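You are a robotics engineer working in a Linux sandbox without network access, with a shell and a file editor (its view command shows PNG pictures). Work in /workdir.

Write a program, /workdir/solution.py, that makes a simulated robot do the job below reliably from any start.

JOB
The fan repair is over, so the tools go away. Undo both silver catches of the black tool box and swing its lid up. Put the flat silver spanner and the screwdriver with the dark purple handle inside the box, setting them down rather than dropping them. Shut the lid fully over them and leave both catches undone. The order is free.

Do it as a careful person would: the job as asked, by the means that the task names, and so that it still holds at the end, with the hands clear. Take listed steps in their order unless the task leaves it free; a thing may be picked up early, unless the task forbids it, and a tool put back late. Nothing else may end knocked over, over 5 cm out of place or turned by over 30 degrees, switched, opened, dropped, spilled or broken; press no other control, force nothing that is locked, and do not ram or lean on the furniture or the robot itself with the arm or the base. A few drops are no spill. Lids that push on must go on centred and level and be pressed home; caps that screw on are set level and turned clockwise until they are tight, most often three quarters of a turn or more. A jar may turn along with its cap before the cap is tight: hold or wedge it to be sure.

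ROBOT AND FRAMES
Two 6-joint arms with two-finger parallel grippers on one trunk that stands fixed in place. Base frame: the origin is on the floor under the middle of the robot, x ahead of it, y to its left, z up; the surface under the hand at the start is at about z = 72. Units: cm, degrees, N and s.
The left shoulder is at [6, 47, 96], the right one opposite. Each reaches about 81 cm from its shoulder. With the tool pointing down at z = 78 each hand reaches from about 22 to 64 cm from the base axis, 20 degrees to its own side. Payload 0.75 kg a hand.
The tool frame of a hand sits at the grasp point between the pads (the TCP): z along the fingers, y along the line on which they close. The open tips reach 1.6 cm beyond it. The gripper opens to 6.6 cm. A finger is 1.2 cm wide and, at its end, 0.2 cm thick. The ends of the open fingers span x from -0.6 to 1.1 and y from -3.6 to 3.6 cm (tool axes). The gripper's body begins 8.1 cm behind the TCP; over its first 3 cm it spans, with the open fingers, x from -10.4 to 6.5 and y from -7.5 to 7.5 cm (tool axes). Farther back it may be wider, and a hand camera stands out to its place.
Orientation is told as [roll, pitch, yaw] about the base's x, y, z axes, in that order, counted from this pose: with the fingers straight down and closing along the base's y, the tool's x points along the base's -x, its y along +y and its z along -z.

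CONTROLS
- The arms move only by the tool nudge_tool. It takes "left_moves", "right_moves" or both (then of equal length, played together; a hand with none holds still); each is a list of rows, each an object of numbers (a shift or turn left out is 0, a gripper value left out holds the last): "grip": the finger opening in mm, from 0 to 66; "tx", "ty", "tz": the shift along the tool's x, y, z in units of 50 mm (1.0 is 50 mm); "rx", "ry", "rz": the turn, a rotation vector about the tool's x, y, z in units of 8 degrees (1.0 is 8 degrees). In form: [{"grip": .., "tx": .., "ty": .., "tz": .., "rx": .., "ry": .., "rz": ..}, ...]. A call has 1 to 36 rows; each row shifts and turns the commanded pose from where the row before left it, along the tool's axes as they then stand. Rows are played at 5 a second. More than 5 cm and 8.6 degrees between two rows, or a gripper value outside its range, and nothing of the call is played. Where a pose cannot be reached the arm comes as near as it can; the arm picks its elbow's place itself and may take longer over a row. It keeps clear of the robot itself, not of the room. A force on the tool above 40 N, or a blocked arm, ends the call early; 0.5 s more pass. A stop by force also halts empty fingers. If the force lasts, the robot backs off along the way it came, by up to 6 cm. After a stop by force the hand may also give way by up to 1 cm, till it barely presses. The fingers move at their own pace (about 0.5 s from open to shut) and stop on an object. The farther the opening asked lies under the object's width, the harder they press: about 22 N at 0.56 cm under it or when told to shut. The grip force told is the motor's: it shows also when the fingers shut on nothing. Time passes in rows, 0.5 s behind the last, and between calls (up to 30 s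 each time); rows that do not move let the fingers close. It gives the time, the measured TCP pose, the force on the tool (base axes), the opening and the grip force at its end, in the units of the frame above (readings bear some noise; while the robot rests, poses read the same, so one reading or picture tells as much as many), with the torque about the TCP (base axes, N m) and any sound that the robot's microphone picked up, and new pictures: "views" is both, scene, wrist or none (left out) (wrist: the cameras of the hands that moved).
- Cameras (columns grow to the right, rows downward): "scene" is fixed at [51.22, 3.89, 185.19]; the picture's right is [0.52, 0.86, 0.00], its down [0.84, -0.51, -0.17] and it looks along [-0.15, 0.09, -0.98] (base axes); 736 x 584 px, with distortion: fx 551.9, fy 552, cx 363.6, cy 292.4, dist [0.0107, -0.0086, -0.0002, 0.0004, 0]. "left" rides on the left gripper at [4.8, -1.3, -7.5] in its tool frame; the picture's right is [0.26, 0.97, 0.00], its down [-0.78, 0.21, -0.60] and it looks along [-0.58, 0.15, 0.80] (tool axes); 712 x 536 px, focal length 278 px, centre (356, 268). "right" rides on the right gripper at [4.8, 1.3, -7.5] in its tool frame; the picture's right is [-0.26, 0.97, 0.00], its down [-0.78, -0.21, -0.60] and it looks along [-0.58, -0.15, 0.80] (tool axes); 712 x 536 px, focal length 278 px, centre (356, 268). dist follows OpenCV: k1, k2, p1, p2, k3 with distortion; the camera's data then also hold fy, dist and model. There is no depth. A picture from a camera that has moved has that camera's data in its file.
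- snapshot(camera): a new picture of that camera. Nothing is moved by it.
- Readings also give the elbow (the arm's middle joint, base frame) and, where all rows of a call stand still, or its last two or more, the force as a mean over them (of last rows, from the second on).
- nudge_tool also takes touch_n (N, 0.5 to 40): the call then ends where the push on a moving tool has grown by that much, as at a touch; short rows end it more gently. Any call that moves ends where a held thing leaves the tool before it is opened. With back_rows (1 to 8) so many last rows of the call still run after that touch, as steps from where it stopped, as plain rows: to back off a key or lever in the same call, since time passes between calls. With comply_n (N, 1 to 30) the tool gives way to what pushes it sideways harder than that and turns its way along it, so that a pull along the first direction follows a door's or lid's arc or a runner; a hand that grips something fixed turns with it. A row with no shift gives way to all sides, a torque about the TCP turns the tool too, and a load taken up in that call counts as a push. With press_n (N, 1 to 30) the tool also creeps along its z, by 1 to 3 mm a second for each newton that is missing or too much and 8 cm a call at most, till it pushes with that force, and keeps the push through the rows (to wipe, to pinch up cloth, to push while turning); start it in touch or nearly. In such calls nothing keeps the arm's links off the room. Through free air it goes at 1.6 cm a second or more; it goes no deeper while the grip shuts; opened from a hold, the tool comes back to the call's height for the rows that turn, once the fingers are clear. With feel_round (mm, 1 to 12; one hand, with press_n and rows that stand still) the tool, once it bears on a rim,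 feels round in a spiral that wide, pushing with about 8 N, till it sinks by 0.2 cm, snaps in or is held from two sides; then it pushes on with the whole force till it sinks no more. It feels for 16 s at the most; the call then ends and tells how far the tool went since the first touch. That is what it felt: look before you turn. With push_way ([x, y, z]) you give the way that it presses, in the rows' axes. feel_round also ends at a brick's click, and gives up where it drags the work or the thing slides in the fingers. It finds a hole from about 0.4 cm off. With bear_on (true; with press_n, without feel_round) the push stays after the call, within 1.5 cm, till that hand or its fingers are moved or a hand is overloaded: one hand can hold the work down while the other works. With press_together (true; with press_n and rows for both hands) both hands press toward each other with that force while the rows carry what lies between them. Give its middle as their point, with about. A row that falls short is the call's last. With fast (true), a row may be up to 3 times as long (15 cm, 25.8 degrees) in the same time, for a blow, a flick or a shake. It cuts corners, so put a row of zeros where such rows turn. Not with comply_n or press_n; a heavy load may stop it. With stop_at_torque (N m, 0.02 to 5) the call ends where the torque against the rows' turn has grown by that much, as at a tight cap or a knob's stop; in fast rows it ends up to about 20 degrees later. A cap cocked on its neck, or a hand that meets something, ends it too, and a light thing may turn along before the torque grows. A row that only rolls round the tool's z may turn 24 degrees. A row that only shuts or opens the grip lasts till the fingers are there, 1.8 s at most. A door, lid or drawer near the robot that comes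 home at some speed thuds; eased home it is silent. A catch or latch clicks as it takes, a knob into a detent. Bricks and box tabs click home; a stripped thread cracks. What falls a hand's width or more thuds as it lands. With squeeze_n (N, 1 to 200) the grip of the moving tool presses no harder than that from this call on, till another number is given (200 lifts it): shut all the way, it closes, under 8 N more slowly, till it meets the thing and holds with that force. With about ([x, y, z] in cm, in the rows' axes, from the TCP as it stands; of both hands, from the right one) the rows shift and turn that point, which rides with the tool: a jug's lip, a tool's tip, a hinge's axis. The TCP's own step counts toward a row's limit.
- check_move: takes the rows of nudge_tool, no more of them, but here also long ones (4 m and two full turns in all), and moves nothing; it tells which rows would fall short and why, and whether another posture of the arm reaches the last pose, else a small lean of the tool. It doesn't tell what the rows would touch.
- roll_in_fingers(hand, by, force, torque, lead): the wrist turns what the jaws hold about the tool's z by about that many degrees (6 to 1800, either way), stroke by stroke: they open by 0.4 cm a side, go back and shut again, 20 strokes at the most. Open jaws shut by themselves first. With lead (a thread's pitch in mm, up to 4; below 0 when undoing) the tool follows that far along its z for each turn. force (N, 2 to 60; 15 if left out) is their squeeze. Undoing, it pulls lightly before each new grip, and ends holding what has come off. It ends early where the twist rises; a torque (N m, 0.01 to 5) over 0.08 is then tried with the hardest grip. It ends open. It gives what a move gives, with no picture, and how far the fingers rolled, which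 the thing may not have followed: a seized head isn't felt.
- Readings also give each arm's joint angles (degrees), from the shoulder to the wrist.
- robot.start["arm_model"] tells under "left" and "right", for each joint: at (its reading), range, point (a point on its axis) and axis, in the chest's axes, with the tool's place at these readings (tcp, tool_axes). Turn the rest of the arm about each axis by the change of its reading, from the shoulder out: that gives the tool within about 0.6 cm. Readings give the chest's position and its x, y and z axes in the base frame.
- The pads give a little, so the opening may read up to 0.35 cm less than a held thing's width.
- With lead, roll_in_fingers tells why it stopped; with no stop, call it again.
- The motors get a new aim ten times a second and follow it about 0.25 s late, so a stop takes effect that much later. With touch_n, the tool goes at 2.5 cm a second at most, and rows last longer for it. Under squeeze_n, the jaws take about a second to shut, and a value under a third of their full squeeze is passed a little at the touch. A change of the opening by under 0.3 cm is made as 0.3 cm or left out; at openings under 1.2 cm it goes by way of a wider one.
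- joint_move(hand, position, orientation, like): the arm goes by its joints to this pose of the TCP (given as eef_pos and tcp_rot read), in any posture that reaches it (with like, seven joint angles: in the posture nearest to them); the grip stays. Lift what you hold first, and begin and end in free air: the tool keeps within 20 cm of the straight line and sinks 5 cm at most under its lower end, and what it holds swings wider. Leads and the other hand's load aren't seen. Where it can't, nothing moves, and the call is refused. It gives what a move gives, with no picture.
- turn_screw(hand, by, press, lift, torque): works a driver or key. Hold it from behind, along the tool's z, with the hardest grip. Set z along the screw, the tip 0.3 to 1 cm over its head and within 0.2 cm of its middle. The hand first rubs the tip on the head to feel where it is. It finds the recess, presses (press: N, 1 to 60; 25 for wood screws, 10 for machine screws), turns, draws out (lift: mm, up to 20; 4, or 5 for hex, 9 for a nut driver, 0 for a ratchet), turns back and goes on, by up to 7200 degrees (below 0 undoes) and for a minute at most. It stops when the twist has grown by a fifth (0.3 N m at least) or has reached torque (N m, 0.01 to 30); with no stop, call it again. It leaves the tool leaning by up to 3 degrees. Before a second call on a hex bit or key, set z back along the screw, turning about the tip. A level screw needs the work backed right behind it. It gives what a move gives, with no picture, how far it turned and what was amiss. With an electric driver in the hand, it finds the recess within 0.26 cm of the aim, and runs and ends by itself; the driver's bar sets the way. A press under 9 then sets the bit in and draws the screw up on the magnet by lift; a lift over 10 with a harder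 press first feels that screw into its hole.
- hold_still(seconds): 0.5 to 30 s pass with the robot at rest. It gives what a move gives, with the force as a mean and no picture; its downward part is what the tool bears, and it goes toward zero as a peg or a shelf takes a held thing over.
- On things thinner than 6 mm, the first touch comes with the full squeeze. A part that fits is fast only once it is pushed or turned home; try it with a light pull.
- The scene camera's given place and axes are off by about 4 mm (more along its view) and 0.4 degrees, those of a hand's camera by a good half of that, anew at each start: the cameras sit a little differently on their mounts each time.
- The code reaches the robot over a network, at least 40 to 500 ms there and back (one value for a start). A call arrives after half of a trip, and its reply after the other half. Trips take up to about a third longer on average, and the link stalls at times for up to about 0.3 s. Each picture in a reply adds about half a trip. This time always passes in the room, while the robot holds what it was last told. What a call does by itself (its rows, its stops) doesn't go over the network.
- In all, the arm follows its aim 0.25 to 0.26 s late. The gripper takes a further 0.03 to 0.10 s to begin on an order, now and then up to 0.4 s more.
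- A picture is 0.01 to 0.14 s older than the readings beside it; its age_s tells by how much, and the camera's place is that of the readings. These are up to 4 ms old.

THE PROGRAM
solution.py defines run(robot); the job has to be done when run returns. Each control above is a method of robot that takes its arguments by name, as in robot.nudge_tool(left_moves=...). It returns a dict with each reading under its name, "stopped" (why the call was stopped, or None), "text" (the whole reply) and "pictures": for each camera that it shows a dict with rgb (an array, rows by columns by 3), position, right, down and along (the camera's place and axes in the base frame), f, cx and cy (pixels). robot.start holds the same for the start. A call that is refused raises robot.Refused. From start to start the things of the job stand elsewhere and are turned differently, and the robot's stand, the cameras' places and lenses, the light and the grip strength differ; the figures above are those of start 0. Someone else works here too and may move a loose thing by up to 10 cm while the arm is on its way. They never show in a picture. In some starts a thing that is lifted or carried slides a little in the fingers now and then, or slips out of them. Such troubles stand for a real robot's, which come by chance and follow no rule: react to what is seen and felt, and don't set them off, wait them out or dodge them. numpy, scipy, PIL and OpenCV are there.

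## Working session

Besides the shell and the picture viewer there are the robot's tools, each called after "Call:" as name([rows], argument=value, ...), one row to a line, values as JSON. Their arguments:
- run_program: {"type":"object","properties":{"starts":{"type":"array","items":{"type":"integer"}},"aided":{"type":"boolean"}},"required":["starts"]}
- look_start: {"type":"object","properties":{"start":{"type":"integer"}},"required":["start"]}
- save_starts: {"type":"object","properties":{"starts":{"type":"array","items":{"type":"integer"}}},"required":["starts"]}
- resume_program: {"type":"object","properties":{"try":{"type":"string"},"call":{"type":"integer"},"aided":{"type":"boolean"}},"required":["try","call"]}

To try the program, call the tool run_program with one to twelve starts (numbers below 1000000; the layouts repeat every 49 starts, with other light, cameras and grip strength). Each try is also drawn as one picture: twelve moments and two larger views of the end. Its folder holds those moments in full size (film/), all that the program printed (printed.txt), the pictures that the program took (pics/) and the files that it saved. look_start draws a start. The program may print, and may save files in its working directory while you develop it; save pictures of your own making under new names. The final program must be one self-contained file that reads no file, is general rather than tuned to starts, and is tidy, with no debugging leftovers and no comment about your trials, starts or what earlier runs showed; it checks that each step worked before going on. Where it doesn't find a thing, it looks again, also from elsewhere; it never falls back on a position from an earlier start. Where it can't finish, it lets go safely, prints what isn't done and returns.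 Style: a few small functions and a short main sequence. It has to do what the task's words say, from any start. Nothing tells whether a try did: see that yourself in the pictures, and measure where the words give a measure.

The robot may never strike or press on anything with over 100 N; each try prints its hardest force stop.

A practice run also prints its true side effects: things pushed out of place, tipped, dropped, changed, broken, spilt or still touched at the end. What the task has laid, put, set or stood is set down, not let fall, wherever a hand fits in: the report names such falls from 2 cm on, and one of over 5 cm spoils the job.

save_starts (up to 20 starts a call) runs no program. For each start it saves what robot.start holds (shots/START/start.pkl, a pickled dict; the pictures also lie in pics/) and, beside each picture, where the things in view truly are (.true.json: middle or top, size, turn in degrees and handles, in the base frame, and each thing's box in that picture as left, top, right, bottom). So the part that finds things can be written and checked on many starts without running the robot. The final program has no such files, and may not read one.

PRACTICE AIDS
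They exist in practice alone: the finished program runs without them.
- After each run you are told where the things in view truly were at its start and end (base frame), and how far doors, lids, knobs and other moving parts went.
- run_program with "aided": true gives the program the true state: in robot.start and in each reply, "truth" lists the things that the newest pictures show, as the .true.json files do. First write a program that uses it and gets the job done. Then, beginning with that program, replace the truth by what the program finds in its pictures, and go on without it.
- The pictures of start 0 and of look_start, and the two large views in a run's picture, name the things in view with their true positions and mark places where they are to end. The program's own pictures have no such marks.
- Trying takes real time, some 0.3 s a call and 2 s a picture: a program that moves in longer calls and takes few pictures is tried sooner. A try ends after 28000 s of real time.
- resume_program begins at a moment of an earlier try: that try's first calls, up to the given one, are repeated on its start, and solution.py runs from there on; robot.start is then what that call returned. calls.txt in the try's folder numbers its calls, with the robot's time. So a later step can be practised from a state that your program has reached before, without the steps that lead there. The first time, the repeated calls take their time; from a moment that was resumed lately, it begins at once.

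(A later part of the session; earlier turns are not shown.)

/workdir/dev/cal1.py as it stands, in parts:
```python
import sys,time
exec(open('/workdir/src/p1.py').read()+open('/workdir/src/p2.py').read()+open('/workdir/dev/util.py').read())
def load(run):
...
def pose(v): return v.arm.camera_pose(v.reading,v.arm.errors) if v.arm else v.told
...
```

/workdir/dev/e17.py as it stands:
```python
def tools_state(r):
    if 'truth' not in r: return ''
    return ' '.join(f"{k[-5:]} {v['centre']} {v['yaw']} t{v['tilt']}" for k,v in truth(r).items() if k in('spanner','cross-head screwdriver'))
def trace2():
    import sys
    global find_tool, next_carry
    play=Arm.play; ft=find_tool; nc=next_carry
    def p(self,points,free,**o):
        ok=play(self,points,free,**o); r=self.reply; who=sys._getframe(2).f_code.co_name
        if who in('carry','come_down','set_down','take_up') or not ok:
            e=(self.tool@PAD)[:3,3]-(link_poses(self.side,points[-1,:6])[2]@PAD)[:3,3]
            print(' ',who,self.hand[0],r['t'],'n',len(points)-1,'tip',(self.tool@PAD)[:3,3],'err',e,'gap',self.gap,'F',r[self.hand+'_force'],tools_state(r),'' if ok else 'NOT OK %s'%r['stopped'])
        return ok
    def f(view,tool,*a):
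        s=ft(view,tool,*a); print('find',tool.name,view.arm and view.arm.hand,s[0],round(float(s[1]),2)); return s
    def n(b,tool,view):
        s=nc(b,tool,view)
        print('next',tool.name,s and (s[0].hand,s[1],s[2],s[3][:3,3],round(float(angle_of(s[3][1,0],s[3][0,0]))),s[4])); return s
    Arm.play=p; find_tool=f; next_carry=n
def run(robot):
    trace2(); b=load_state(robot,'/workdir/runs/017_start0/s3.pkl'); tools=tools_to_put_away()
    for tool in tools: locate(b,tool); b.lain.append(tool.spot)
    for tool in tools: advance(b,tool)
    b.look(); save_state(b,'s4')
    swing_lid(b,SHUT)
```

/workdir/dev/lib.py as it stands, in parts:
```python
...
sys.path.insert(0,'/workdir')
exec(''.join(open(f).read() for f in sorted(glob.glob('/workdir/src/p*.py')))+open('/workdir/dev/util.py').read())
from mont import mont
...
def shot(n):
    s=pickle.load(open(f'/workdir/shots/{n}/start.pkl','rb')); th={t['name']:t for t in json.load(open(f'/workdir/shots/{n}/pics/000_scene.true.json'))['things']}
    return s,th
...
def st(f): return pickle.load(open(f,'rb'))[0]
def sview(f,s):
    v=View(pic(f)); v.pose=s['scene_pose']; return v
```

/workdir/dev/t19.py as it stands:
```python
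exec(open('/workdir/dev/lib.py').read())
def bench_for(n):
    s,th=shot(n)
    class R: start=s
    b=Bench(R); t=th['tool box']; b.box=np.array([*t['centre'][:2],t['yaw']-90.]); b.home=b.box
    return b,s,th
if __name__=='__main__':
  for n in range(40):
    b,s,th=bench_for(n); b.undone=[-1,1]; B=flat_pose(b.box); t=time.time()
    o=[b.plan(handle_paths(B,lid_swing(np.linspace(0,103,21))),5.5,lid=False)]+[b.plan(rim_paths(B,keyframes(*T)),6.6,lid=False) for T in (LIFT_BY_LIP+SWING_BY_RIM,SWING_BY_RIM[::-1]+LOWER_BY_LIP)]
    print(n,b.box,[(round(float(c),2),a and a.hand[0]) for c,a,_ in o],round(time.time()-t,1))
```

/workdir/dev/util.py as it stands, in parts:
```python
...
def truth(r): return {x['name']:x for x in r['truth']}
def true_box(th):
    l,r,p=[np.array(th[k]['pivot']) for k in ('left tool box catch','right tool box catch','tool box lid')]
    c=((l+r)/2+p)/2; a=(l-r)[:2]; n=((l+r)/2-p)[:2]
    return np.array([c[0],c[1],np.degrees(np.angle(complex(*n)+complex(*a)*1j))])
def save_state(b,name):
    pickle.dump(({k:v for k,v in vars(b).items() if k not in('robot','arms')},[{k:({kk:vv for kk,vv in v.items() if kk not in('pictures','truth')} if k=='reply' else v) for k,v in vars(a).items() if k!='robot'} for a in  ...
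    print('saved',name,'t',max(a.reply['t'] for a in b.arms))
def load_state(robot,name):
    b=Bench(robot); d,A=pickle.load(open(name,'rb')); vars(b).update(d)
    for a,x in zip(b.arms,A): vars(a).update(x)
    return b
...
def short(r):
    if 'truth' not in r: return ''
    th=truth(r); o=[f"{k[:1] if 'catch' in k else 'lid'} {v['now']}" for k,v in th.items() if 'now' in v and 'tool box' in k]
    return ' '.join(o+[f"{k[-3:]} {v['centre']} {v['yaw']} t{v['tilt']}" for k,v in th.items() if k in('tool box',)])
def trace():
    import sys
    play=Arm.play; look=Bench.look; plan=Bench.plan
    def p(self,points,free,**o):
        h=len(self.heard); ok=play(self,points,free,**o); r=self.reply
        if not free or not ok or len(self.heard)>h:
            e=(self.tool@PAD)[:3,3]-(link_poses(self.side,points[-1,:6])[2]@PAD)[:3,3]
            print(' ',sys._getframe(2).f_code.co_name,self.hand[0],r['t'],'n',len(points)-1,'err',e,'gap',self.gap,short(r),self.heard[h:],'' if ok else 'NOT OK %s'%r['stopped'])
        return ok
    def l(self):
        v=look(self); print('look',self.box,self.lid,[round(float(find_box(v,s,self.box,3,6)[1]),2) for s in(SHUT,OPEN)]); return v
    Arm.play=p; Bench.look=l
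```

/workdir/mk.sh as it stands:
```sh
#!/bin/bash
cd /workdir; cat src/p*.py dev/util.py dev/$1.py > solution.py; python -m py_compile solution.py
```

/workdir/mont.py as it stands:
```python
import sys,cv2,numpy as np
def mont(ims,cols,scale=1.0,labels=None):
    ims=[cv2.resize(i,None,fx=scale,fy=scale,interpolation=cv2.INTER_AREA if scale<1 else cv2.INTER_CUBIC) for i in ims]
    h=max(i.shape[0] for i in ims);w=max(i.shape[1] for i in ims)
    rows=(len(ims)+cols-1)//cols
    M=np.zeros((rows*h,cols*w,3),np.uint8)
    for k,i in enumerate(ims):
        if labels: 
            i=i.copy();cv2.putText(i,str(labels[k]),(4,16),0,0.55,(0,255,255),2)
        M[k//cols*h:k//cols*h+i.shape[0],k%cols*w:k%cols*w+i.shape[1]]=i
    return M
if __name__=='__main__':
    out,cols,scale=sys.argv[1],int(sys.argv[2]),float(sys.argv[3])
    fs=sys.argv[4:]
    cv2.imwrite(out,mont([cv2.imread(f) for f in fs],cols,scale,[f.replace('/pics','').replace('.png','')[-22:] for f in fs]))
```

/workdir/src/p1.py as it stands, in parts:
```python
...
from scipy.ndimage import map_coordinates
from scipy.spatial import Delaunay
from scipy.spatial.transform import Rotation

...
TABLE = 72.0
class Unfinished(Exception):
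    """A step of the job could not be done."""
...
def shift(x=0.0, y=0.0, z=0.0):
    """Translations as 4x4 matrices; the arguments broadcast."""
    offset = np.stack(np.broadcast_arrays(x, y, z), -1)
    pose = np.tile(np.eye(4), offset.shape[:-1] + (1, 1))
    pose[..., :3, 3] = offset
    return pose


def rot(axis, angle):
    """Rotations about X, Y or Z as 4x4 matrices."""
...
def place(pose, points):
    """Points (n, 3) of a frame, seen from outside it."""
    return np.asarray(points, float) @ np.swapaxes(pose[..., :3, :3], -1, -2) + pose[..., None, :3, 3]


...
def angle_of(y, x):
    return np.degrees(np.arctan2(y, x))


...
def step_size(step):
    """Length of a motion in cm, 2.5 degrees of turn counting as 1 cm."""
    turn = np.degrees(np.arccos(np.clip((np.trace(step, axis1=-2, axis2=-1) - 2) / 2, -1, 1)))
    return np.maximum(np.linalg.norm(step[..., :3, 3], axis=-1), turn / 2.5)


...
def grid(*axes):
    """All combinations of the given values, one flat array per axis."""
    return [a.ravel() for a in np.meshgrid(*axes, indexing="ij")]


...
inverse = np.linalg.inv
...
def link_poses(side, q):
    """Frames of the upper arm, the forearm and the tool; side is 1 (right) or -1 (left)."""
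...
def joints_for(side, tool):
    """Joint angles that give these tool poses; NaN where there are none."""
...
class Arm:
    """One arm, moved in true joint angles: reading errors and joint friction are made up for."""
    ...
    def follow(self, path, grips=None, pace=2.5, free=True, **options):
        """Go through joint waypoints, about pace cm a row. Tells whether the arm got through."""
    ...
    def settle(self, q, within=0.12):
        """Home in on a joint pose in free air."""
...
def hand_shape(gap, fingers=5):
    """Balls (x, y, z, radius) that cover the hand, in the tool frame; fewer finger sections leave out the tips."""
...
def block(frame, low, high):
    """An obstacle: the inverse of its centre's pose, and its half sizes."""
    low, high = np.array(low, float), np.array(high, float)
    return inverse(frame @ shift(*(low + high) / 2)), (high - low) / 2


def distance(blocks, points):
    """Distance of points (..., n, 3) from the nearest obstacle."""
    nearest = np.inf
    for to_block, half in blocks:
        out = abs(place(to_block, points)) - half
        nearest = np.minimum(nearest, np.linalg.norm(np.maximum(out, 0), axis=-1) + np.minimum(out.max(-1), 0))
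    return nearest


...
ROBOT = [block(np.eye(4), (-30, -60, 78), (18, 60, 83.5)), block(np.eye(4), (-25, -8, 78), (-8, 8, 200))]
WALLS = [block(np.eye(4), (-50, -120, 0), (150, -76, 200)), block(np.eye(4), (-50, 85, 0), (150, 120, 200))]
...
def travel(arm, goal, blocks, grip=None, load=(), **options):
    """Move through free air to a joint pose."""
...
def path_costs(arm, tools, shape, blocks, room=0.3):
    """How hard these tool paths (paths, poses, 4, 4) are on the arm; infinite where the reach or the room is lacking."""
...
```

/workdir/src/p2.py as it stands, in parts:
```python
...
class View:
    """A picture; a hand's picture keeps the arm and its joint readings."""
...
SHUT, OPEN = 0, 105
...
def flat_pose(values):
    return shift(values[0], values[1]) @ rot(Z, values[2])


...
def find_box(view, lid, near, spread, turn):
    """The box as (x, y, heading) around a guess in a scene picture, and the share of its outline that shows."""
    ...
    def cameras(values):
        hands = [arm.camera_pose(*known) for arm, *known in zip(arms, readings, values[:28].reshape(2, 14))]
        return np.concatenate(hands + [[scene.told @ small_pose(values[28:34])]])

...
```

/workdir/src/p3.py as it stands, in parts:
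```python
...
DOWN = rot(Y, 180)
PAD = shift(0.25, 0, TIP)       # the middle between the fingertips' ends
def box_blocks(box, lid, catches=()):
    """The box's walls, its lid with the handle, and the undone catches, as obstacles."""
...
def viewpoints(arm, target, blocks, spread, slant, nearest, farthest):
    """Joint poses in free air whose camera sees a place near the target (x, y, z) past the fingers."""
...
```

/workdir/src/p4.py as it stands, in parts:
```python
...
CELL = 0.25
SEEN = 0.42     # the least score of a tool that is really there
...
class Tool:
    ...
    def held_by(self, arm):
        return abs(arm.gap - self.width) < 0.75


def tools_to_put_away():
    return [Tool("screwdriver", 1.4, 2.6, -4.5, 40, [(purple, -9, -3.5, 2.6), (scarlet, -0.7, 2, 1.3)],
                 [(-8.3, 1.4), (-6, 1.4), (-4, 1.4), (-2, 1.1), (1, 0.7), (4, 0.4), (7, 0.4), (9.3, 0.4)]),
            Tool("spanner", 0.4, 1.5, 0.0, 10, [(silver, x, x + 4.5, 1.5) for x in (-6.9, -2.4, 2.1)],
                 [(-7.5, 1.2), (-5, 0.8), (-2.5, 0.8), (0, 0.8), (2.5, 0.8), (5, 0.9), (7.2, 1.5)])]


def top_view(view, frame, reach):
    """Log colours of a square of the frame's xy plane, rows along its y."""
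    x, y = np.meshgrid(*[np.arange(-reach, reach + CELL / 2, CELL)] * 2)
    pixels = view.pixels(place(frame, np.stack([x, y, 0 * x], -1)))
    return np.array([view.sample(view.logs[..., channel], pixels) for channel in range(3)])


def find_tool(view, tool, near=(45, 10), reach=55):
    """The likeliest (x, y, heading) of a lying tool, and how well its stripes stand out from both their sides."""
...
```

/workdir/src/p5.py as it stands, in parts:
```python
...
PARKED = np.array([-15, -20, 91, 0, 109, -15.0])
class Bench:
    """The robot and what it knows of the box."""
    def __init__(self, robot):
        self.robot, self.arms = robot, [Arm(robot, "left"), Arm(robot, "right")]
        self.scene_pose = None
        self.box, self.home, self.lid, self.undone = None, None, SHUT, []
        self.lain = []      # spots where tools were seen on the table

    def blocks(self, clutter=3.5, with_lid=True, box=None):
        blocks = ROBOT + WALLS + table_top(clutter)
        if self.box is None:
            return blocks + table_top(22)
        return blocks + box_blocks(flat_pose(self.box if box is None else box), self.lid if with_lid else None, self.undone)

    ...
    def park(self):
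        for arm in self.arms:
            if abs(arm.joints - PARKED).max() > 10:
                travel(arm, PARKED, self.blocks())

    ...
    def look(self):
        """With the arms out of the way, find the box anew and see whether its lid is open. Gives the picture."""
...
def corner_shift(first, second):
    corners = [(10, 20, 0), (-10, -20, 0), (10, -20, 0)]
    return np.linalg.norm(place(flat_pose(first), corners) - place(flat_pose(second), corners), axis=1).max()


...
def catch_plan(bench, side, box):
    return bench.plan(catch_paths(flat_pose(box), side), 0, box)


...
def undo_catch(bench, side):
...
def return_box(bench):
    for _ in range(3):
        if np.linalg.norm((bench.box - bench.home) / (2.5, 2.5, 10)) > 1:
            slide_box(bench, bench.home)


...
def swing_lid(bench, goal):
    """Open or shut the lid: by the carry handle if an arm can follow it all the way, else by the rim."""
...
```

View /workdir/v/a.png

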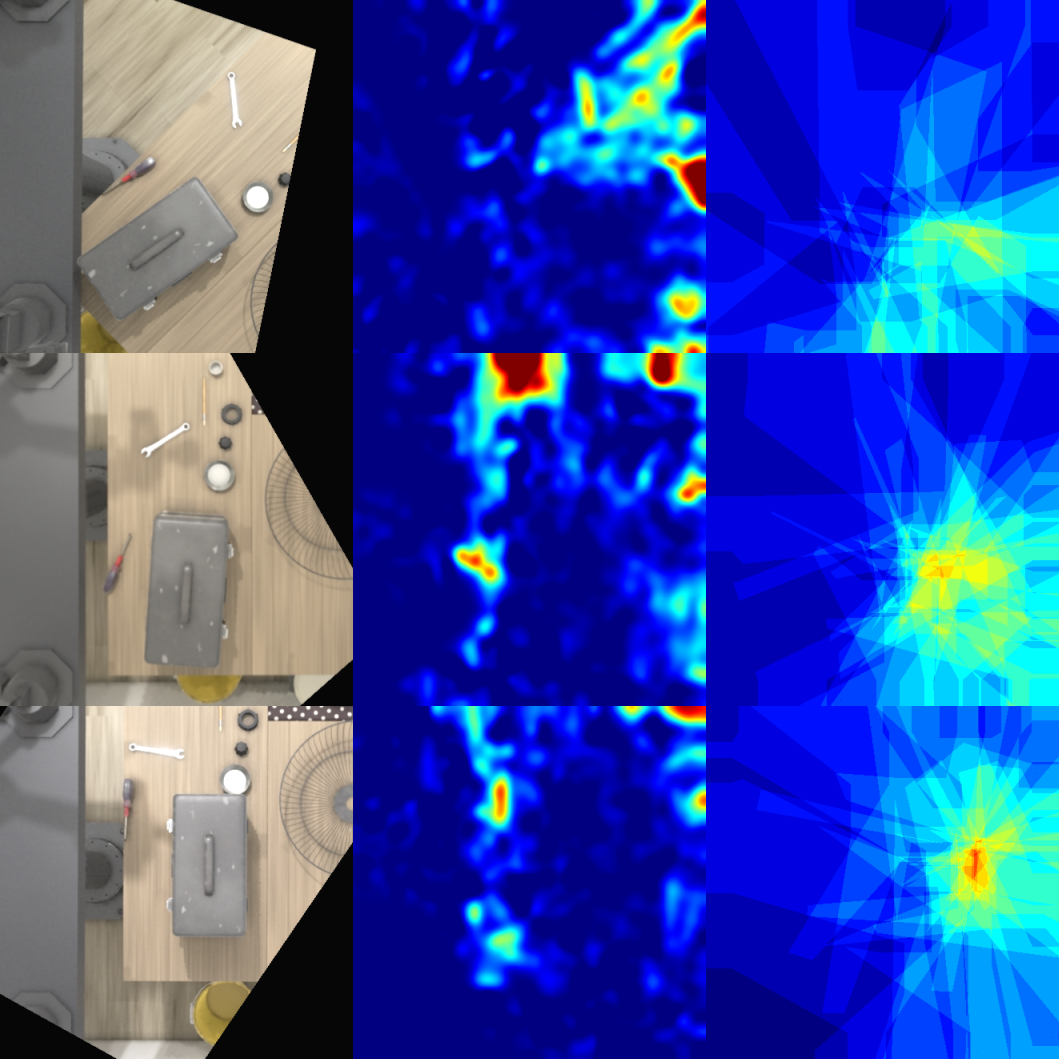

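```bash
cd /workdir && cat > dev/t26.py <<'EOF'
exec(open('/workdir/dev/lib.py').read())
o=[]
for n in range(40):
    s,th=shot(n); v=View(s['pictures']['scene']); t=th['tool box']; box=np.array([*t['centre'][:2],t['yaw']-90.])
    r=[]
    for sg in (1,1.5):
        l=cv2.GaussianBlur(top_view(v,shift(50,10,TABLE),30).mean(0),(0,0),sg); gy,gx=np.gradient(l)
        z=(gx+1j*gy)**2; m=np.nanmean(z/(abs(z)+1e-6)); r+=[round(float(np.degrees(np.angle(m))/2),1),round(float(abs(m)),2)]
    o.append(f"{n}:{r}")
print(*o)
EOF
python dev/t26.py
```

```text
0:[-0.6, 0.34, -0.8, 0.34] 1:[0.4, 0.39, 0.2, 0.38] 2:[-1.0, 0.34, -1.1, 0.34] 3:[-0.7, 0.33, -0.3, 0.33] 4:[-0.0, 0.39, -0.2, 0.39] 5:[0.2, 0.36, -0.1, 0.35] 6:[-0.5, 0.39, -0.3, 0.36] 7:[-0.4, 0.28, 0.0, 0.29] 8:[3.0, 0.37, 2.9, 0.34] 9:[-2.8, 0.41, -2.6, 0.41] 10:[-0.2, 0.37, -0.3, 0.36] 11:[-2.3, 0.42, -3.2, 0.41] 12:[0.2, 0.42, -0.1, 0.4] 13:[-1.1, 0.37, -1.9, 0.37] 14:[-1.1, 0.39, -1.1, 0.39] 15:[-1.2, 0.34, -1.8, 0.31] 16:[-0.5, 0.35, -0.7, 0.35] 17:[-1.0, 0.36, -1.3, 0.34] 18:[-0.6, 0.32, -1.0, 0.32] 19:[0.3, 0.35, -0.7, 0.34] 20:[-44.9, 0.47, -45.0, 0.44] 21:[-0.1, 0.35, -0.7, 0.34] 22:[0.9, 0.4, 0.7, 0.4] 23:[-0.1, 0.45, -0.2, 0.42] 24:[-0.4, 0.38, -0.6, 0.38] 25:[0.5, 0.34, 0.0, 0.37] 26:[-1.1, 0.33, -1.1, 0.31] 27:[-0.7, 0.39, -0.9, 0.39] 28:[2.0, 0.33, 1.5, 0.32] 29:[-0.6, 0.43, -1.3, 0.43] 30:[-1.1, 0.4, -1.9, 0.4] 31:[-3.3, 0.36, -4.4, 0.34] 32:[2.1, 0.4, 2.2, 0.39] 33:[1.4, 0.38, 1.5, 0.34] 34:[0.3, 0.34, -0.5, 0.33] 35:[-1.4, 0.37, -1.8, 0.36] 36:[-0.5, 0.4, -1.4, 0.39] 37:[-0.0, 0.4, -0.8, 0.39] 38:[-2.4, 0.31, -3.1, 0.33] 39:[0.5, 0.4, 0.2, 0.37]/workdir/dev/t26.py:8: RuntimeWarning: invalid value encountered in divide
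  z=(gx+1j*gy)**2; m=np.nanmean(z/(abs(z)+1e-6)); r+=[round(float(np.degrees(np.angle(m))/2),1),round(float(abs(m)),2)]
```

```bash
cd /workdir && python - <<'EOF'
import re
def sub(f,a,b):
    s=open(f).read(); assert s.count(a)==1,(f,a,s.count(a)); open(f,'w').write(s.replace(a,b))
sub('src/p1.py','from scipy.spatial import Delaunay\n','')
sub('src/p1.py','''    nearest = np.inf
    for to_block, half in blocks:
        out = abs(place(to_block, points)) - half
        nearest = np.minimum(nearest, np.linalg.norm(np.maximum(out, 0), axis=-1) + np.minimum(out.max(-1), 0))
    return nearest
''','''    columns, nearest = np.float32(points.reshape(-1, 3).T, order="C"), np.float32(np.inf)
    for to_block, half in blocks:
        out = abs(to_block[:3, :3] @ columns + to_block[:3, 3:]) - half
        nearest = np.minimum(nearest, np.sqrt((np.maximum(out, 0) ** 2).sum(0)) + np.minimum(out.max(0), 0))
    return nearest.reshape(points.shape[:-1])
'''.replace('np.float32(points.reshape(-1, 3).T, order="C")','np.ascontiguousarray(points.reshape(-1, 3).T, np.float32)'))
sub('src/p1.py','return inverse(frame @ shift(*(low + high) / 2)), (high - low) / 2','return np.float32(inverse(frame @ shift(*(low + high) / 2))), np.float32((high - low)[:, None] / 2)')
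EOF
cat > src/p45.py <<'EOF'
# ---------------------------------------------------------------- paths at the tools

HOLDS = np.transpose(grid(np.arange(-40, 41, 10), [0, 180]))      # the hand's lean along a tool, and its flip
FLOOR = TABLE + 0.4     # inside the box
SET_ASIDE_COST = 4


class Surface:
    """A level surface: the resting poses that are to be tried on it, and the things that pictures show on it."""
    REACH = 55

    def __init__(self, frame, rests, views, tools):
        self.frame, self.rests, self.tools = frame, rests, tools
        self.maps = [(place(inverse(frame), view.pose[None, :3, 3])[0], self.room_map(view)) for view in views]

    def room_map(self, view):
        """How far each cell is from anything that stands out by its tint or its brightness."""
        logs = top_view(view, self.frame, self.REACH)
        light = logs.mean(0)
        cells = self.cells(place(inverse(self.frame), self.rests[:, :3, 3]))
        usual = [np.nanmedian(map_coordinates(channel, cells, order=0)) for channel in logs - light]
        odd = np.linalg.norm(logs - light - np.reshape(usual, (3, 1, 1)), axis=0) > 0.2
        for kind in (cv2.MORPH_TOPHAT, cv2.MORPH_BLACKHAT):
            odd |= np.isfinite(light) & (cv2.morphologyEx(np.nan_to_num(light), kind, np.ones((17, 17))) > 0.4)
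        odd = cv2.morphologyEx(odd.astype(np.uint8), cv2.MORPH_OPEN, np.ones((2, 2)))
        return CELL * cv2.distanceTransform(1 - odd, cv2.DIST_L2, 5)

    def cells(self, points):
        return (np.array([points[..., 1], points[..., 0]]) + self.REACH) / CELL

    def crowding(self, poses, shape):
        """How deep a shape at these poses reaches into other things; tall things count as rare."""
        points, size = place(inverse(self.frame) @ poses, shape[:, :3]), shape[:, 3] + 0.8
        depth = np.zeros(points.shape[:-1])
        for eye, room in self.maps:
            behind = eye + (points - eye) * eye[2] / (eye[2] - points[..., 2:])
            depth += np.maximum(size - map_coordinates(room, self.cells(behind), order=1, mode="nearest"), 0)
        depth *= np.clip(1.6 - (points[..., 2] - shape[:, 3]) / 6, 0, 1) / max(len(self.maps), 1)
        for tool in self.tools:
            balls = place(inverse(self.frame) @ flat_pose(tool.spot) @ shift(z=TABLE + tool.height), tool.shape[:, :3])
            depth += np.maximum(size - (np.linalg.norm(points[..., None, :] - balls, axis=-1) - tool.shape[:, 3]).min(-1), 0)
        return depth.sum(-1)

    def free_rests(self, tool, blocks, count):
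        """The least crowded resting poses in which the tool fits between the obstacles."""
        poses = self.rests @ shift(z=tool.height)
        fits = (distance(blocks, place(poses, tool.shape[:, :3])) - tool.shape[:, 3]).min(-1) > 1
        costs = self.crowding(poses, tool.shape) + np.random.default_rng(2).uniform(0, 0.5, len(poses))
        return self.rests[fits][np.argsort(costs[fits])[:count]]


def across_grain(view):
    """The heading across the table's grain, away from the robot."""
    slope_y, slope_x = np.gradient(cv2.GaussianBlur(top_view(view, shift(50, 10, TABLE), 30).mean(0), (0, 0), 1))
    return np.angle(np.nanmean(np.exp(2j * np.arctan2(slope_y, slope_x))), deg=True) / 2


def hand_paths(tool, rests, hold, roll):
    """The hand comes straight down to a tool that rests at these poses, until a fingertip bears on the surface."""
    lean, flip = hold
    (lean_sin, roll_sin), (lean_cos, roll_cos) = np.sin(np.radians([lean, roll])), np.cos(np.radians([lean, roll]))
    sink = ((tool.height - (tool.width / 2 + 0.2) * abs(roll_sin)) / roll_cos - 0.6 * abs(lean_sin)) / lean_cos
    grasp = shift(tool.balance, 0, tool.height) @ rot(X, roll) @ rot(Y, lean) @ rot(Z, flip) @ shift(z=-sink)
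    return rests[..., None, :, :] @ (shift(z=[13, 9, 6, 2.5, -0.2]) @ grasp @ DOWN @ inverse(PAD))


def held_shape(tool, hold):
    """The tool's balls in the frame of the hand that holds it."""
    in_hand = inverse(hand_paths(tool, np.eye(4), hold, 0)[-1]) @ shift(z=tool.height)
    return np.c_[place(in_hand, tool.shape[:, :3]), tool.shape[:, 3]]


class Handling:
    """What it costs to take a tool up or set it down, for each arm, hold and resting pose, at the best roll."""

    def __init__(self, arms, tool, rests, rolls, blocks, surface=None):
        self.rests = rests
        costs = np.full((len(arms), len(HOLDS), len(rests), len(rolls)), np.inf)
        hand, body = hand_shape(tool.opening), hand_shape(0, 0)
        for (i, hold), (j, roll) in itertools.product(enumerate(HOLDS), enumerate(rolls)):
            if (place(hand_paths(tool, np.eye(4), hold, roll)[-1], body[:, :3])[:, 2] - body[:, 3]).min() > 1.5:
                paths, shape = hand_paths(tool, rests, hold, roll), np.vstack([hand, held_shape(tool, hold)])
                costs[:, i, :, j] = [path_costs(arm, paths[:, ::2], shape, blocks) for arm in arms]
                costs[:, i, :, j] += (hold[0] / 30) ** 2 + (roll / 25) ** 2
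                if surface:
                    reached = np.isfinite(costs[:, i, :, j]).any(0)
                    costs[:, i, reached, j] += surface.crowding(paths[reached, -1], hand) / 3
        if surface:
            costs += surface.crowding(rests @ shift(z=tool.height), tool.shape)[:, None]
        self.costs, self.rolls = costs.min(-1), np.array(rolls)[costs.argmin(-1)]


EOF
python - <<'EOF'
def sub(f,a,b):
    s=open(f).read(); assert s.count(a)==1,(f,a,s.count(a)); open(f,'w').write(s.replace(a,b))
sub('/workdir/src/p5.py','''        self.lain = []      # spots where tools were seen on the table
''','''        self.tools, self.lain = tools_to_put_away(), []     # lain: the spots where tools were first seen
''')
EOF
cat > src/p6.py <<'EOF'
def hand_view(bench, arm, target, pose):
    """A picture of a place from above, taken from as close to a joint pose as may be; nothing if out of reach."""
    q = viewpoints(arm, (*target[:2], TABLE), bench.blocks(), 1, 25, 23, 32)
    if not len(q):
        return None
    travel(arm, q[np.linalg.norm(q - pose, axis=1).argmin()], bench.blocks(), 6.6, views="wrist")
    return View(arm.reply["pictures"][arm.hand], arm)


def shows(view, tool, *where):
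    """Note the tool's spot if the picture shows it."""
    spot, score = find_tool(view, tool, *where) if view else (None, 0)
    if score > SEEN:
        tool.spot = spot
    return score > SEEN


def peer(bench, arm, tool, near, pose):
    return shows(hand_view(bench, arm, near, pose), tool, near, 22)


def locate(bench, tool):
    """Find a tool in the scene picture, or else with the hands' cameras. Gives the scene picture."""
    view = bench.look()
    if shows(view, tool):
        return view
    places = [bench.box, *itertools.product((28, 42, 56), range(-30, 56, 14))]
    for near in places if tool.spot is None else [tool.spot] + places:
        if any(peer(bench, arm, tool, near, arm.joints) for arm in bench.arms[::1 if near[1] > 0 else -1]):
            return bench.look()
    raise Unfinished(f"the {tool.name} was not found")


def find_tools(bench):
    for tool in bench.tools:
        locate(bench, tool)
        bench.lain.append(tool.spot)


def lies_inside(bench, tool):
    ends = place(inverse(flat_pose(bench.box)) @ flat_pose(tool.spot), tool.shape[:, :3])
    return (abs(ends[:, :2]) < (10.2, 19.7)).all()


def table_surface(bench, view, others):
    """The table's edges follow its grain: it spans the box and the tools' first spots, and goes on behind them."""
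    to_table, stretch = rot(Z, -across_grain(view)), [(-4, 0, 0), (4, 0, 0)]
    known = np.vstack([place(to_table @ flat_pose(bench.home), np.transpose(grid([-9, 9], [-19, 19], [0]))),
                       *place(to_table @ flat_pose(np.transpose(bench.lain)), stretch)])
    rests = flat_pose(grid(np.arange(22, 60, 2), np.arange(-50, 50, 2), np.arange(0, 360, 20))) @ shift(z=TABLE)
    depth, side, _ = place(to_table @ rests, stretch).T
    within = (depth > known[:, X].min() + 1.5) & (side > known[:, Y].min()) & (side < known[:, Y].max())
    return Surface(shift(40, 0, TABLE), rests[within.all(0)], [view], others)


def box_surface(bench, view, others):
    """The floor of the box; what lies on it shows only while the lid is open."""
    frame = flat_pose(bench.box) @ shift(z=FLOOR)
    rests = frame @ flat_pose(grid(np.arange(-6, 6.1), np.arange(-12, 12.1, 1.5), np.arange(0, 360, 15)))
    return Surface(frame, rests, [view] if bench.lid == OPEN else [], others)


def next_carry(bench, tool, view):
    """The first of the easiest series of carries into the box: (arm, hold, roll, next resting pose, roll there).

    A tool is set aside on the table first where that brings it into the other arm's reach, or out of the way of the
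    lid or a catch. Gives nothing if the next carry has to wait for the lid to be open."""
    arms, box, here = bench.arms, flat_pose(bench.box), flat_pose(tool.spot)[None] @ shift(z=TABLE)
    now, later = bench.blocks(-5), ROBOT + WALLS + box_blocks(box, OPEN, (-1, 1))
    others = [other for other in bench.tools if other is not tool]
    floor = box_surface(bench, view, others)
    put = Handling(arms, tool, floor.free_rests(tool, later, 900), np.arange(-30, 31, 10), later, floor)
    into_box = put.costs.min(-1, keepdims=True)
    take = Handling(arms, tool, here, tool.rolls, later)
    costs = take.costs + put.costs
    direct = costs.min()
    if direct > 2 * SET_ASIDE_COST:
        table = table_surface(bench, view, others)
        rests = table.free_rests(tool, now + later + [block(box, (-11, -21, 0), (11, 21, 90))], 2000)
        aside, again = (Handling(arms, tool, rests, [-10, 0, 10], blocks, table) for blocks in (now, later))
        onward = SET_ASIDE_COST + (again.costs + into_box).min((0, 1))
        twice = SET_ASIDE_COST + (aside.costs + (aside.costs + onward).min(-1, keepdims=True)).min((0, 1))
        first = Handling(arms, tool, here, tool.rolls, now)
        detours = first.costs + aside.costs + np.minimum(onward, twice)
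        if detours.min() < direct:
            take, put, costs = first, aside, detours
    if costs.min() == np.inf:
        raise Unfinished(f"the {tool.name} is out of reach")
    if costs.min() == direct and bench.lid == SHUT:
        return None
    best = hand, hold, rest = np.unravel_index(costs.argmin(), costs.shape)
    return arms[hand], HOLDS[hold], take.rolls[hand, hold, 0], put.rests[rest], put.rolls[best]


def come_down(arm, path):
    arm.follow(path[1:-1], pace=1.5)
    arm.settle(path[-2], 0.15)
    arm.follow(path[-1:], pace=0.5, free=False)


def take_up(bench, arm, tool, path):
    travel(arm, path[0], bench.blocks(), tool.opening)
    come_down(arm, path)
    arm.follow(path[-1:], 0, free=False)
    if not tool.held_by(arm):
        arm.follow(path[-1:], tool.opening, free=False)
    arm.follow(path[::-1], pace=1.2)
    return tool.held_by(arm)


def set_down(bench, arm, tool, hold, path):
    travel(arm, path[0], bench.blocks(), load=[held_shape(tool, hold)])
    if not tool.held_by(arm):
        return False
    come_down(arm, path)
    arm.follow([arm.joints], tool.opening, pace=0.3, free=False)
    arm.follow(path[-2::-1], pace=1.2)
    return True


def carry(bench, tool, sure, arm, hold, roll, rest, rest_roll):
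    """Take a tool up where the hand's camera sees it and set it down at rest. Tells whether it is seen there."""
    def path_to(pose, at_roll):
        return joints_for(arm.side, hand_paths(tool, pose, hold, at_roll))

    planned = flat_pose(tool.spot) @ shift(z=TABLE)
    if not peer(bench, arm, tool, tool.spot, path_to(planned, roll)[0]) and not sure:
        return False
    seen = flat_pose(tool.spot) @ shift(z=TABLE)
    source = path_to(seen, roll)
    if step_size(inverse(planned) @ seen) > 2.5 or np.isnan(source).any() or not take_up(bench, arm, tool, source):
        return False
    try:
        if not set_down(bench, arm, tool, hold, path_to(rest, rest_roll)):
            return False
    except Unfinished:
        set_down(bench, arm, tool, hold, source)
        return False
    tool.spot = np.r_[rest[:2, 3], angle_of(rest[1, 0], rest[0, 0])]
    return peer(bench, arm, tool, tool.spot, arm.joints)


def advance(bench, tool):
    """Bring a tool into the open box; while that is shut, to a place from which it can go in later."""
    before = None
    for _ in range(8):
        view = locate(bench, tool)
        if lies_inside(bench, tool):
            return
        sure, before = before is not None and corner_shift(before, tool.spot) < 2, tool.spot
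        step = next_carry(bench, tool, view)
        if step is None or carry(bench, tool, sure, *step) and lies_inside(bench, tool):
            return
    raise Unfinished(f"the {tool.name} could not be carried")


EOF
cat > dev/t23.py <<'EOF'
exec(open('/workdir/dev/t19.py').read().split("if __name__")[0])
import copy
s=st('runs/017_start0/s3.pkl'); v0=sview('runs/017_start0/pics/072_scene.png',s); box0=s['box']
def contents(B): return [block(B,(-7.6,4.3,72),(-3.6,11.5,79))],[block(B,(1.7,-1,72),(7.4,16.3,73.7)),block(B,(-4.8,-15.8,72),(4.8,-6.2,74.8))]
def spot_of(th,tool):
    t=th['spanner' if tool.name=='spanner' else 'cross-head screwdriver']; return np.array([*t['centre'][:2],t['yaw']])
_bs=box_surface
def box_surface(b,view,o):
    v=copy.copy(v0); v.pose=flat_pose(b.box)@inverse(flat_pose(box0))@v0.pose
    return _bs(b,v,o)
for n in map(int,sys.argv[1:]):
    b,s,th=bench_for(n); B=flat_pose(b.box); view=View(s['pictures']['scene']); t=time.time()
    for tool in b.tools: tool.spot=spot_of(th,tool); b.lain.append(tool.spot)
    o=[]
    for b.undone,b.lid in (([],SHUT),([-1,1],OPEN)):
      for tool in b.tools:
        for _ in range(4):
            try: step=next_carry(b,tool,view)
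            except Unfinished as e: o.append(f'| !!!{e} lid {b.lid}'); break
            if step is None: break
            arm,hold,roll,rest,rr=step; tool.spot=np.r_[rest[:2,3],angle_of(rest[1,0],rest[0,0])]
            d=f'| {"O" if b.lid else "S"} {tool.name[:2]} {arm.hand[0]} {hold[0]},{roll}>{rr} '
            if lies_inside(b,tool):
                P=inverse(B)@rest; H=hand_paths(tool,rest,hold,rr); sh=np.vstack([hand_shape(tool.opening),held_shape(tool,hold)])
                o.append(d+"BOX %.0f,%.0f,%.0f (%.1f %.1f)"%(*P[:2,3],angle_of(P[1,0],P[0,0]),*[(distance(x,place(H,sh[:,:3]))-sh[:,3]).min() for x in contents(B)])); break
            o.append(d+'%.0f,%.0f,%.0f'%tuple(tool.spot))
    print(n,'%.0fs'%(time.time()-t),*o,flush=True)
EOF
export OMP_NUM_THREADS=1 OPENBLAS_NUM_THREADS=1; (python dev/t23.py 20 33 0 > v/1.txt 2>&1 & python dev/t23.py 26 7 6 > v/2.txt 2>&1; wait); cat v/1.txt v/2.txt
```

```text
20 46s | S sc r 0,0>0 58,-44,120 | S sp l -20,10>10 36,-2,-140 | S sp r 0,0>0 56,-50,120 | O sc r 10,0>0 BOX -0,-1,-30 (-0.6 0.6) | O sp r -10,0>0 BOX 0,8,105 (-0.5 -1.4)
33 28s | S sc l 0,25>0 42,26,-120 | O sc l -20,0>20 BOX 3,-4,60 (10.0 -2.0) | O sp l -20,0>30 BOX -4,-9,90 (4.8 -1.9)
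0 18s | O sc r 10,5>10 BOX -2,4,75 (-0.2 0.9) | O sp l 20,0>20 BOX 0,-3,-15 (4.4 -0.9)
26 44s | S sc r -10,20>-10 30,12,80 | S sp l 10,0>0 30,18,60 | O sc r -10,-10>20 BOX -3,4,75 (0.4 1.2) | O sp r -40,5>0 BOX 0,3,90 (1.9 -0.7)
7 38s | O sc r 20,-15>0 BOX -0,-1,-30 (0.3 0.6) | O sp l -20,10>0 30,6,20 | O sp r -20,0>-10 BOX 1,5,105 (0.3 -1.3)
6 29s | S sc l 0,-10>-10 58,26,80 | O sc l 0,-10>0 BOX -1,8,-90 (-1.9 -0.3) | O sp l -20,5>-30 BOX -1,0,-30 (-1.7 -0.3)
```

```bash
cd /workdir && cat > src/p7.py <<'EOF'
def advance_tools(bench):
    for tool in bench.tools:
        advance(bench, tool)


def undo_catches(bench):
    for side in sorted((-1, 1), key=lambda side: catch_plan(bench, side, bench.box)[0]):
        undo_catch(bench, side)
    return_box(bench)


def open_lid(bench):
    swing_lid(bench, OPEN)


def shut_lid(bench):
    swing_lid(bench, SHUT)
    return_box(bench)


def withdraw(bench):
    """Open the hands and take them away from the table."""
    for arm in bench.arms:
        try:
            arm.follow([arm.joints], max(arm.gap, 4), free=False)
            travel(arm, PARKED, bench.blocks())
        except (Unfinished, bench.robot.Refused) as trouble:
            print(f"The {arm.hand} hand is not clear: {trouble}")


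STEPS = [("find the box", survey), ("find the tools", find_tools), ("clear the tools out of the way", advance_tools),
         ("undo the catches", undo_catches), ("open the lid", open_lid), ("put the tools in", advance_tools),
         ("shut the lid", shut_lid)]


def run(robot):
    bench = Bench(robot)
    for done, (_, step) in enumerate(STEPS):
        try:
            step(bench)
        except (Unfinished, robot.Refused) as trouble:
            print(f"Stopped: {trouble}. Not done: {', '.join(name for name, _ in STEPS[done:])}.")
            withdraw(bench)
            return
    print("Both tools are in the box, the lid is shut and the catches are undone.")
EOF
python - <<'EOF'
s=open('/workdir/dev/util.py').read()
s=s[:s.index('def trace():')]+'''def tools_state(r):
    if 'truth' not in r: return ''
    return ' '.join(f"{k[-3:]} {v['centre']} {v['yaw']} t{v['tilt']}" for k,v in truth(r).items() if k in('spanner','cross-head screwdriver'))
LOG=[]
def logview(tag,b,v): 
    if v: LOG.append(dict(tag=tag,box=b.box,lid=b.lid,rgb=v.rgb,lens=v.lens,pose=v.pose,hand=v.arm and v.arm.hand,spots=[t.spot for t in b.tools])); pickle.dump(LOG,open('views.pkl','wb'))
def trace():
    import sys,time
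    global find_tool, next_carry, hand_view
    play=Arm.play; look=Bench.look; ft=find_tool; nc=next_carry; hv=hand_view
    def p(self,points,free,**o):
        h=len(self.heard); g=self.gap; ok=play(self,points,free,**o); r=self.reply; who=sys._getframe(2).f_code.co_name
        if not free or not ok or len(self.heard)>h or (who!='settle' and abs(points[:,6]).max()==0 and abs(g-self.gap)>0.3):
            e=(self.tool@PAD)[:3,3]-(link_poses(self.side,points[-1,:6])[2]@PAD)[:3,3]
            print('  ',who,self.hand[0],r['t'],'err',e.round(1),'gap',self.gap,tools_state(r) if who in('take_up','set_down','come_down','travel') else short(r),self.heard[h:],'' if ok else 'NOT OK %s'%r['stopped'])
        return ok
    def l(self):
        o=self.box,self.lid; v=look(self)
        if corner_shift(o[0],self.box)>0.4 or o[1]!=self.lid: print(' look',self.box,self.lid,[round(float(find_box(v,s,self.box,3,6)[1]),2) for s in(SHUT,OPEN)])
        if self.lid==OPEN: logview('look',self,v)
        return v
    def f(view,tool,*a):
        s=ft(view,tool,*a); print(' find',tool.name[:3],view.arm and view.arm.hand[0],s[0] if s[0] is None else s[0].round(1),round(float(s[1]),2)); return s
    def n(b,tool,view):
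        t=time.time(); s=nc(b,tool,view)
        print(' next',tool.name[:3],s and '%s %s %d -> %s %d %d'%(s[0].hand[0],s[1],s[2],s[3][:3,3].round(1),angle_of(s[3][1,0],s[3][0,0]),s[4]),'%.0fs'%(time.time()-t)); return s
    def h(b,*a):
        v=hv(b,*a); logview('hand',b,v); return v
    Arm.play=p; Bench.look=l; find_tool=f; next_carry=n; hand_view=h
    def wrap(i,name,step):
        def g(b):
            step(b); save_state(b,'s%d'%i); print('==',name,b.box)
        return name,g
    STEPS[:]=[wrap(i,*x) for i,x in enumerate(STEPS)]
def resume(robot,path):
    global Bench
    b=load_state(robot,path); B=Bench; i=int(path[-5]); del STEPS[:i+1]; Bench=lambda robot:b; _run(robot)
_run=run
'''
open('/workdir/dev/util.py','w').write(s)
EOF
cat > dev/e18.py <<'EOF'
def open_lid2(b):
    swing_lid(b,OPEN)
    for arm in b.arms:
        for y in(-7,7): hand_view(b,arm,place(flat_pose(b.box),[(0,y,0)])[0],arm.joints)
        b.park()
    r=b.robot.snapshot(camera='scene')
    if 'truth' in r:
      B=inverse(flat_pose(true_box(truth(r))))
      for k,v in truth(r).items():
        p=place(B,[v['centre']])[0] if 'centre' in v else [99,99]
        if abs(p[0])<10 and abs(p[1])<20 and 'box' not in k: print('INSIDE',k,p,v['yaw']-truth(r)['tool box']['yaw'],v['size'])
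def run(robot):
    STEPS[4]=('open',open_lid2); trace(); _run(robot)
EOF
./mk.sh e18
```

```text
(no output)
```

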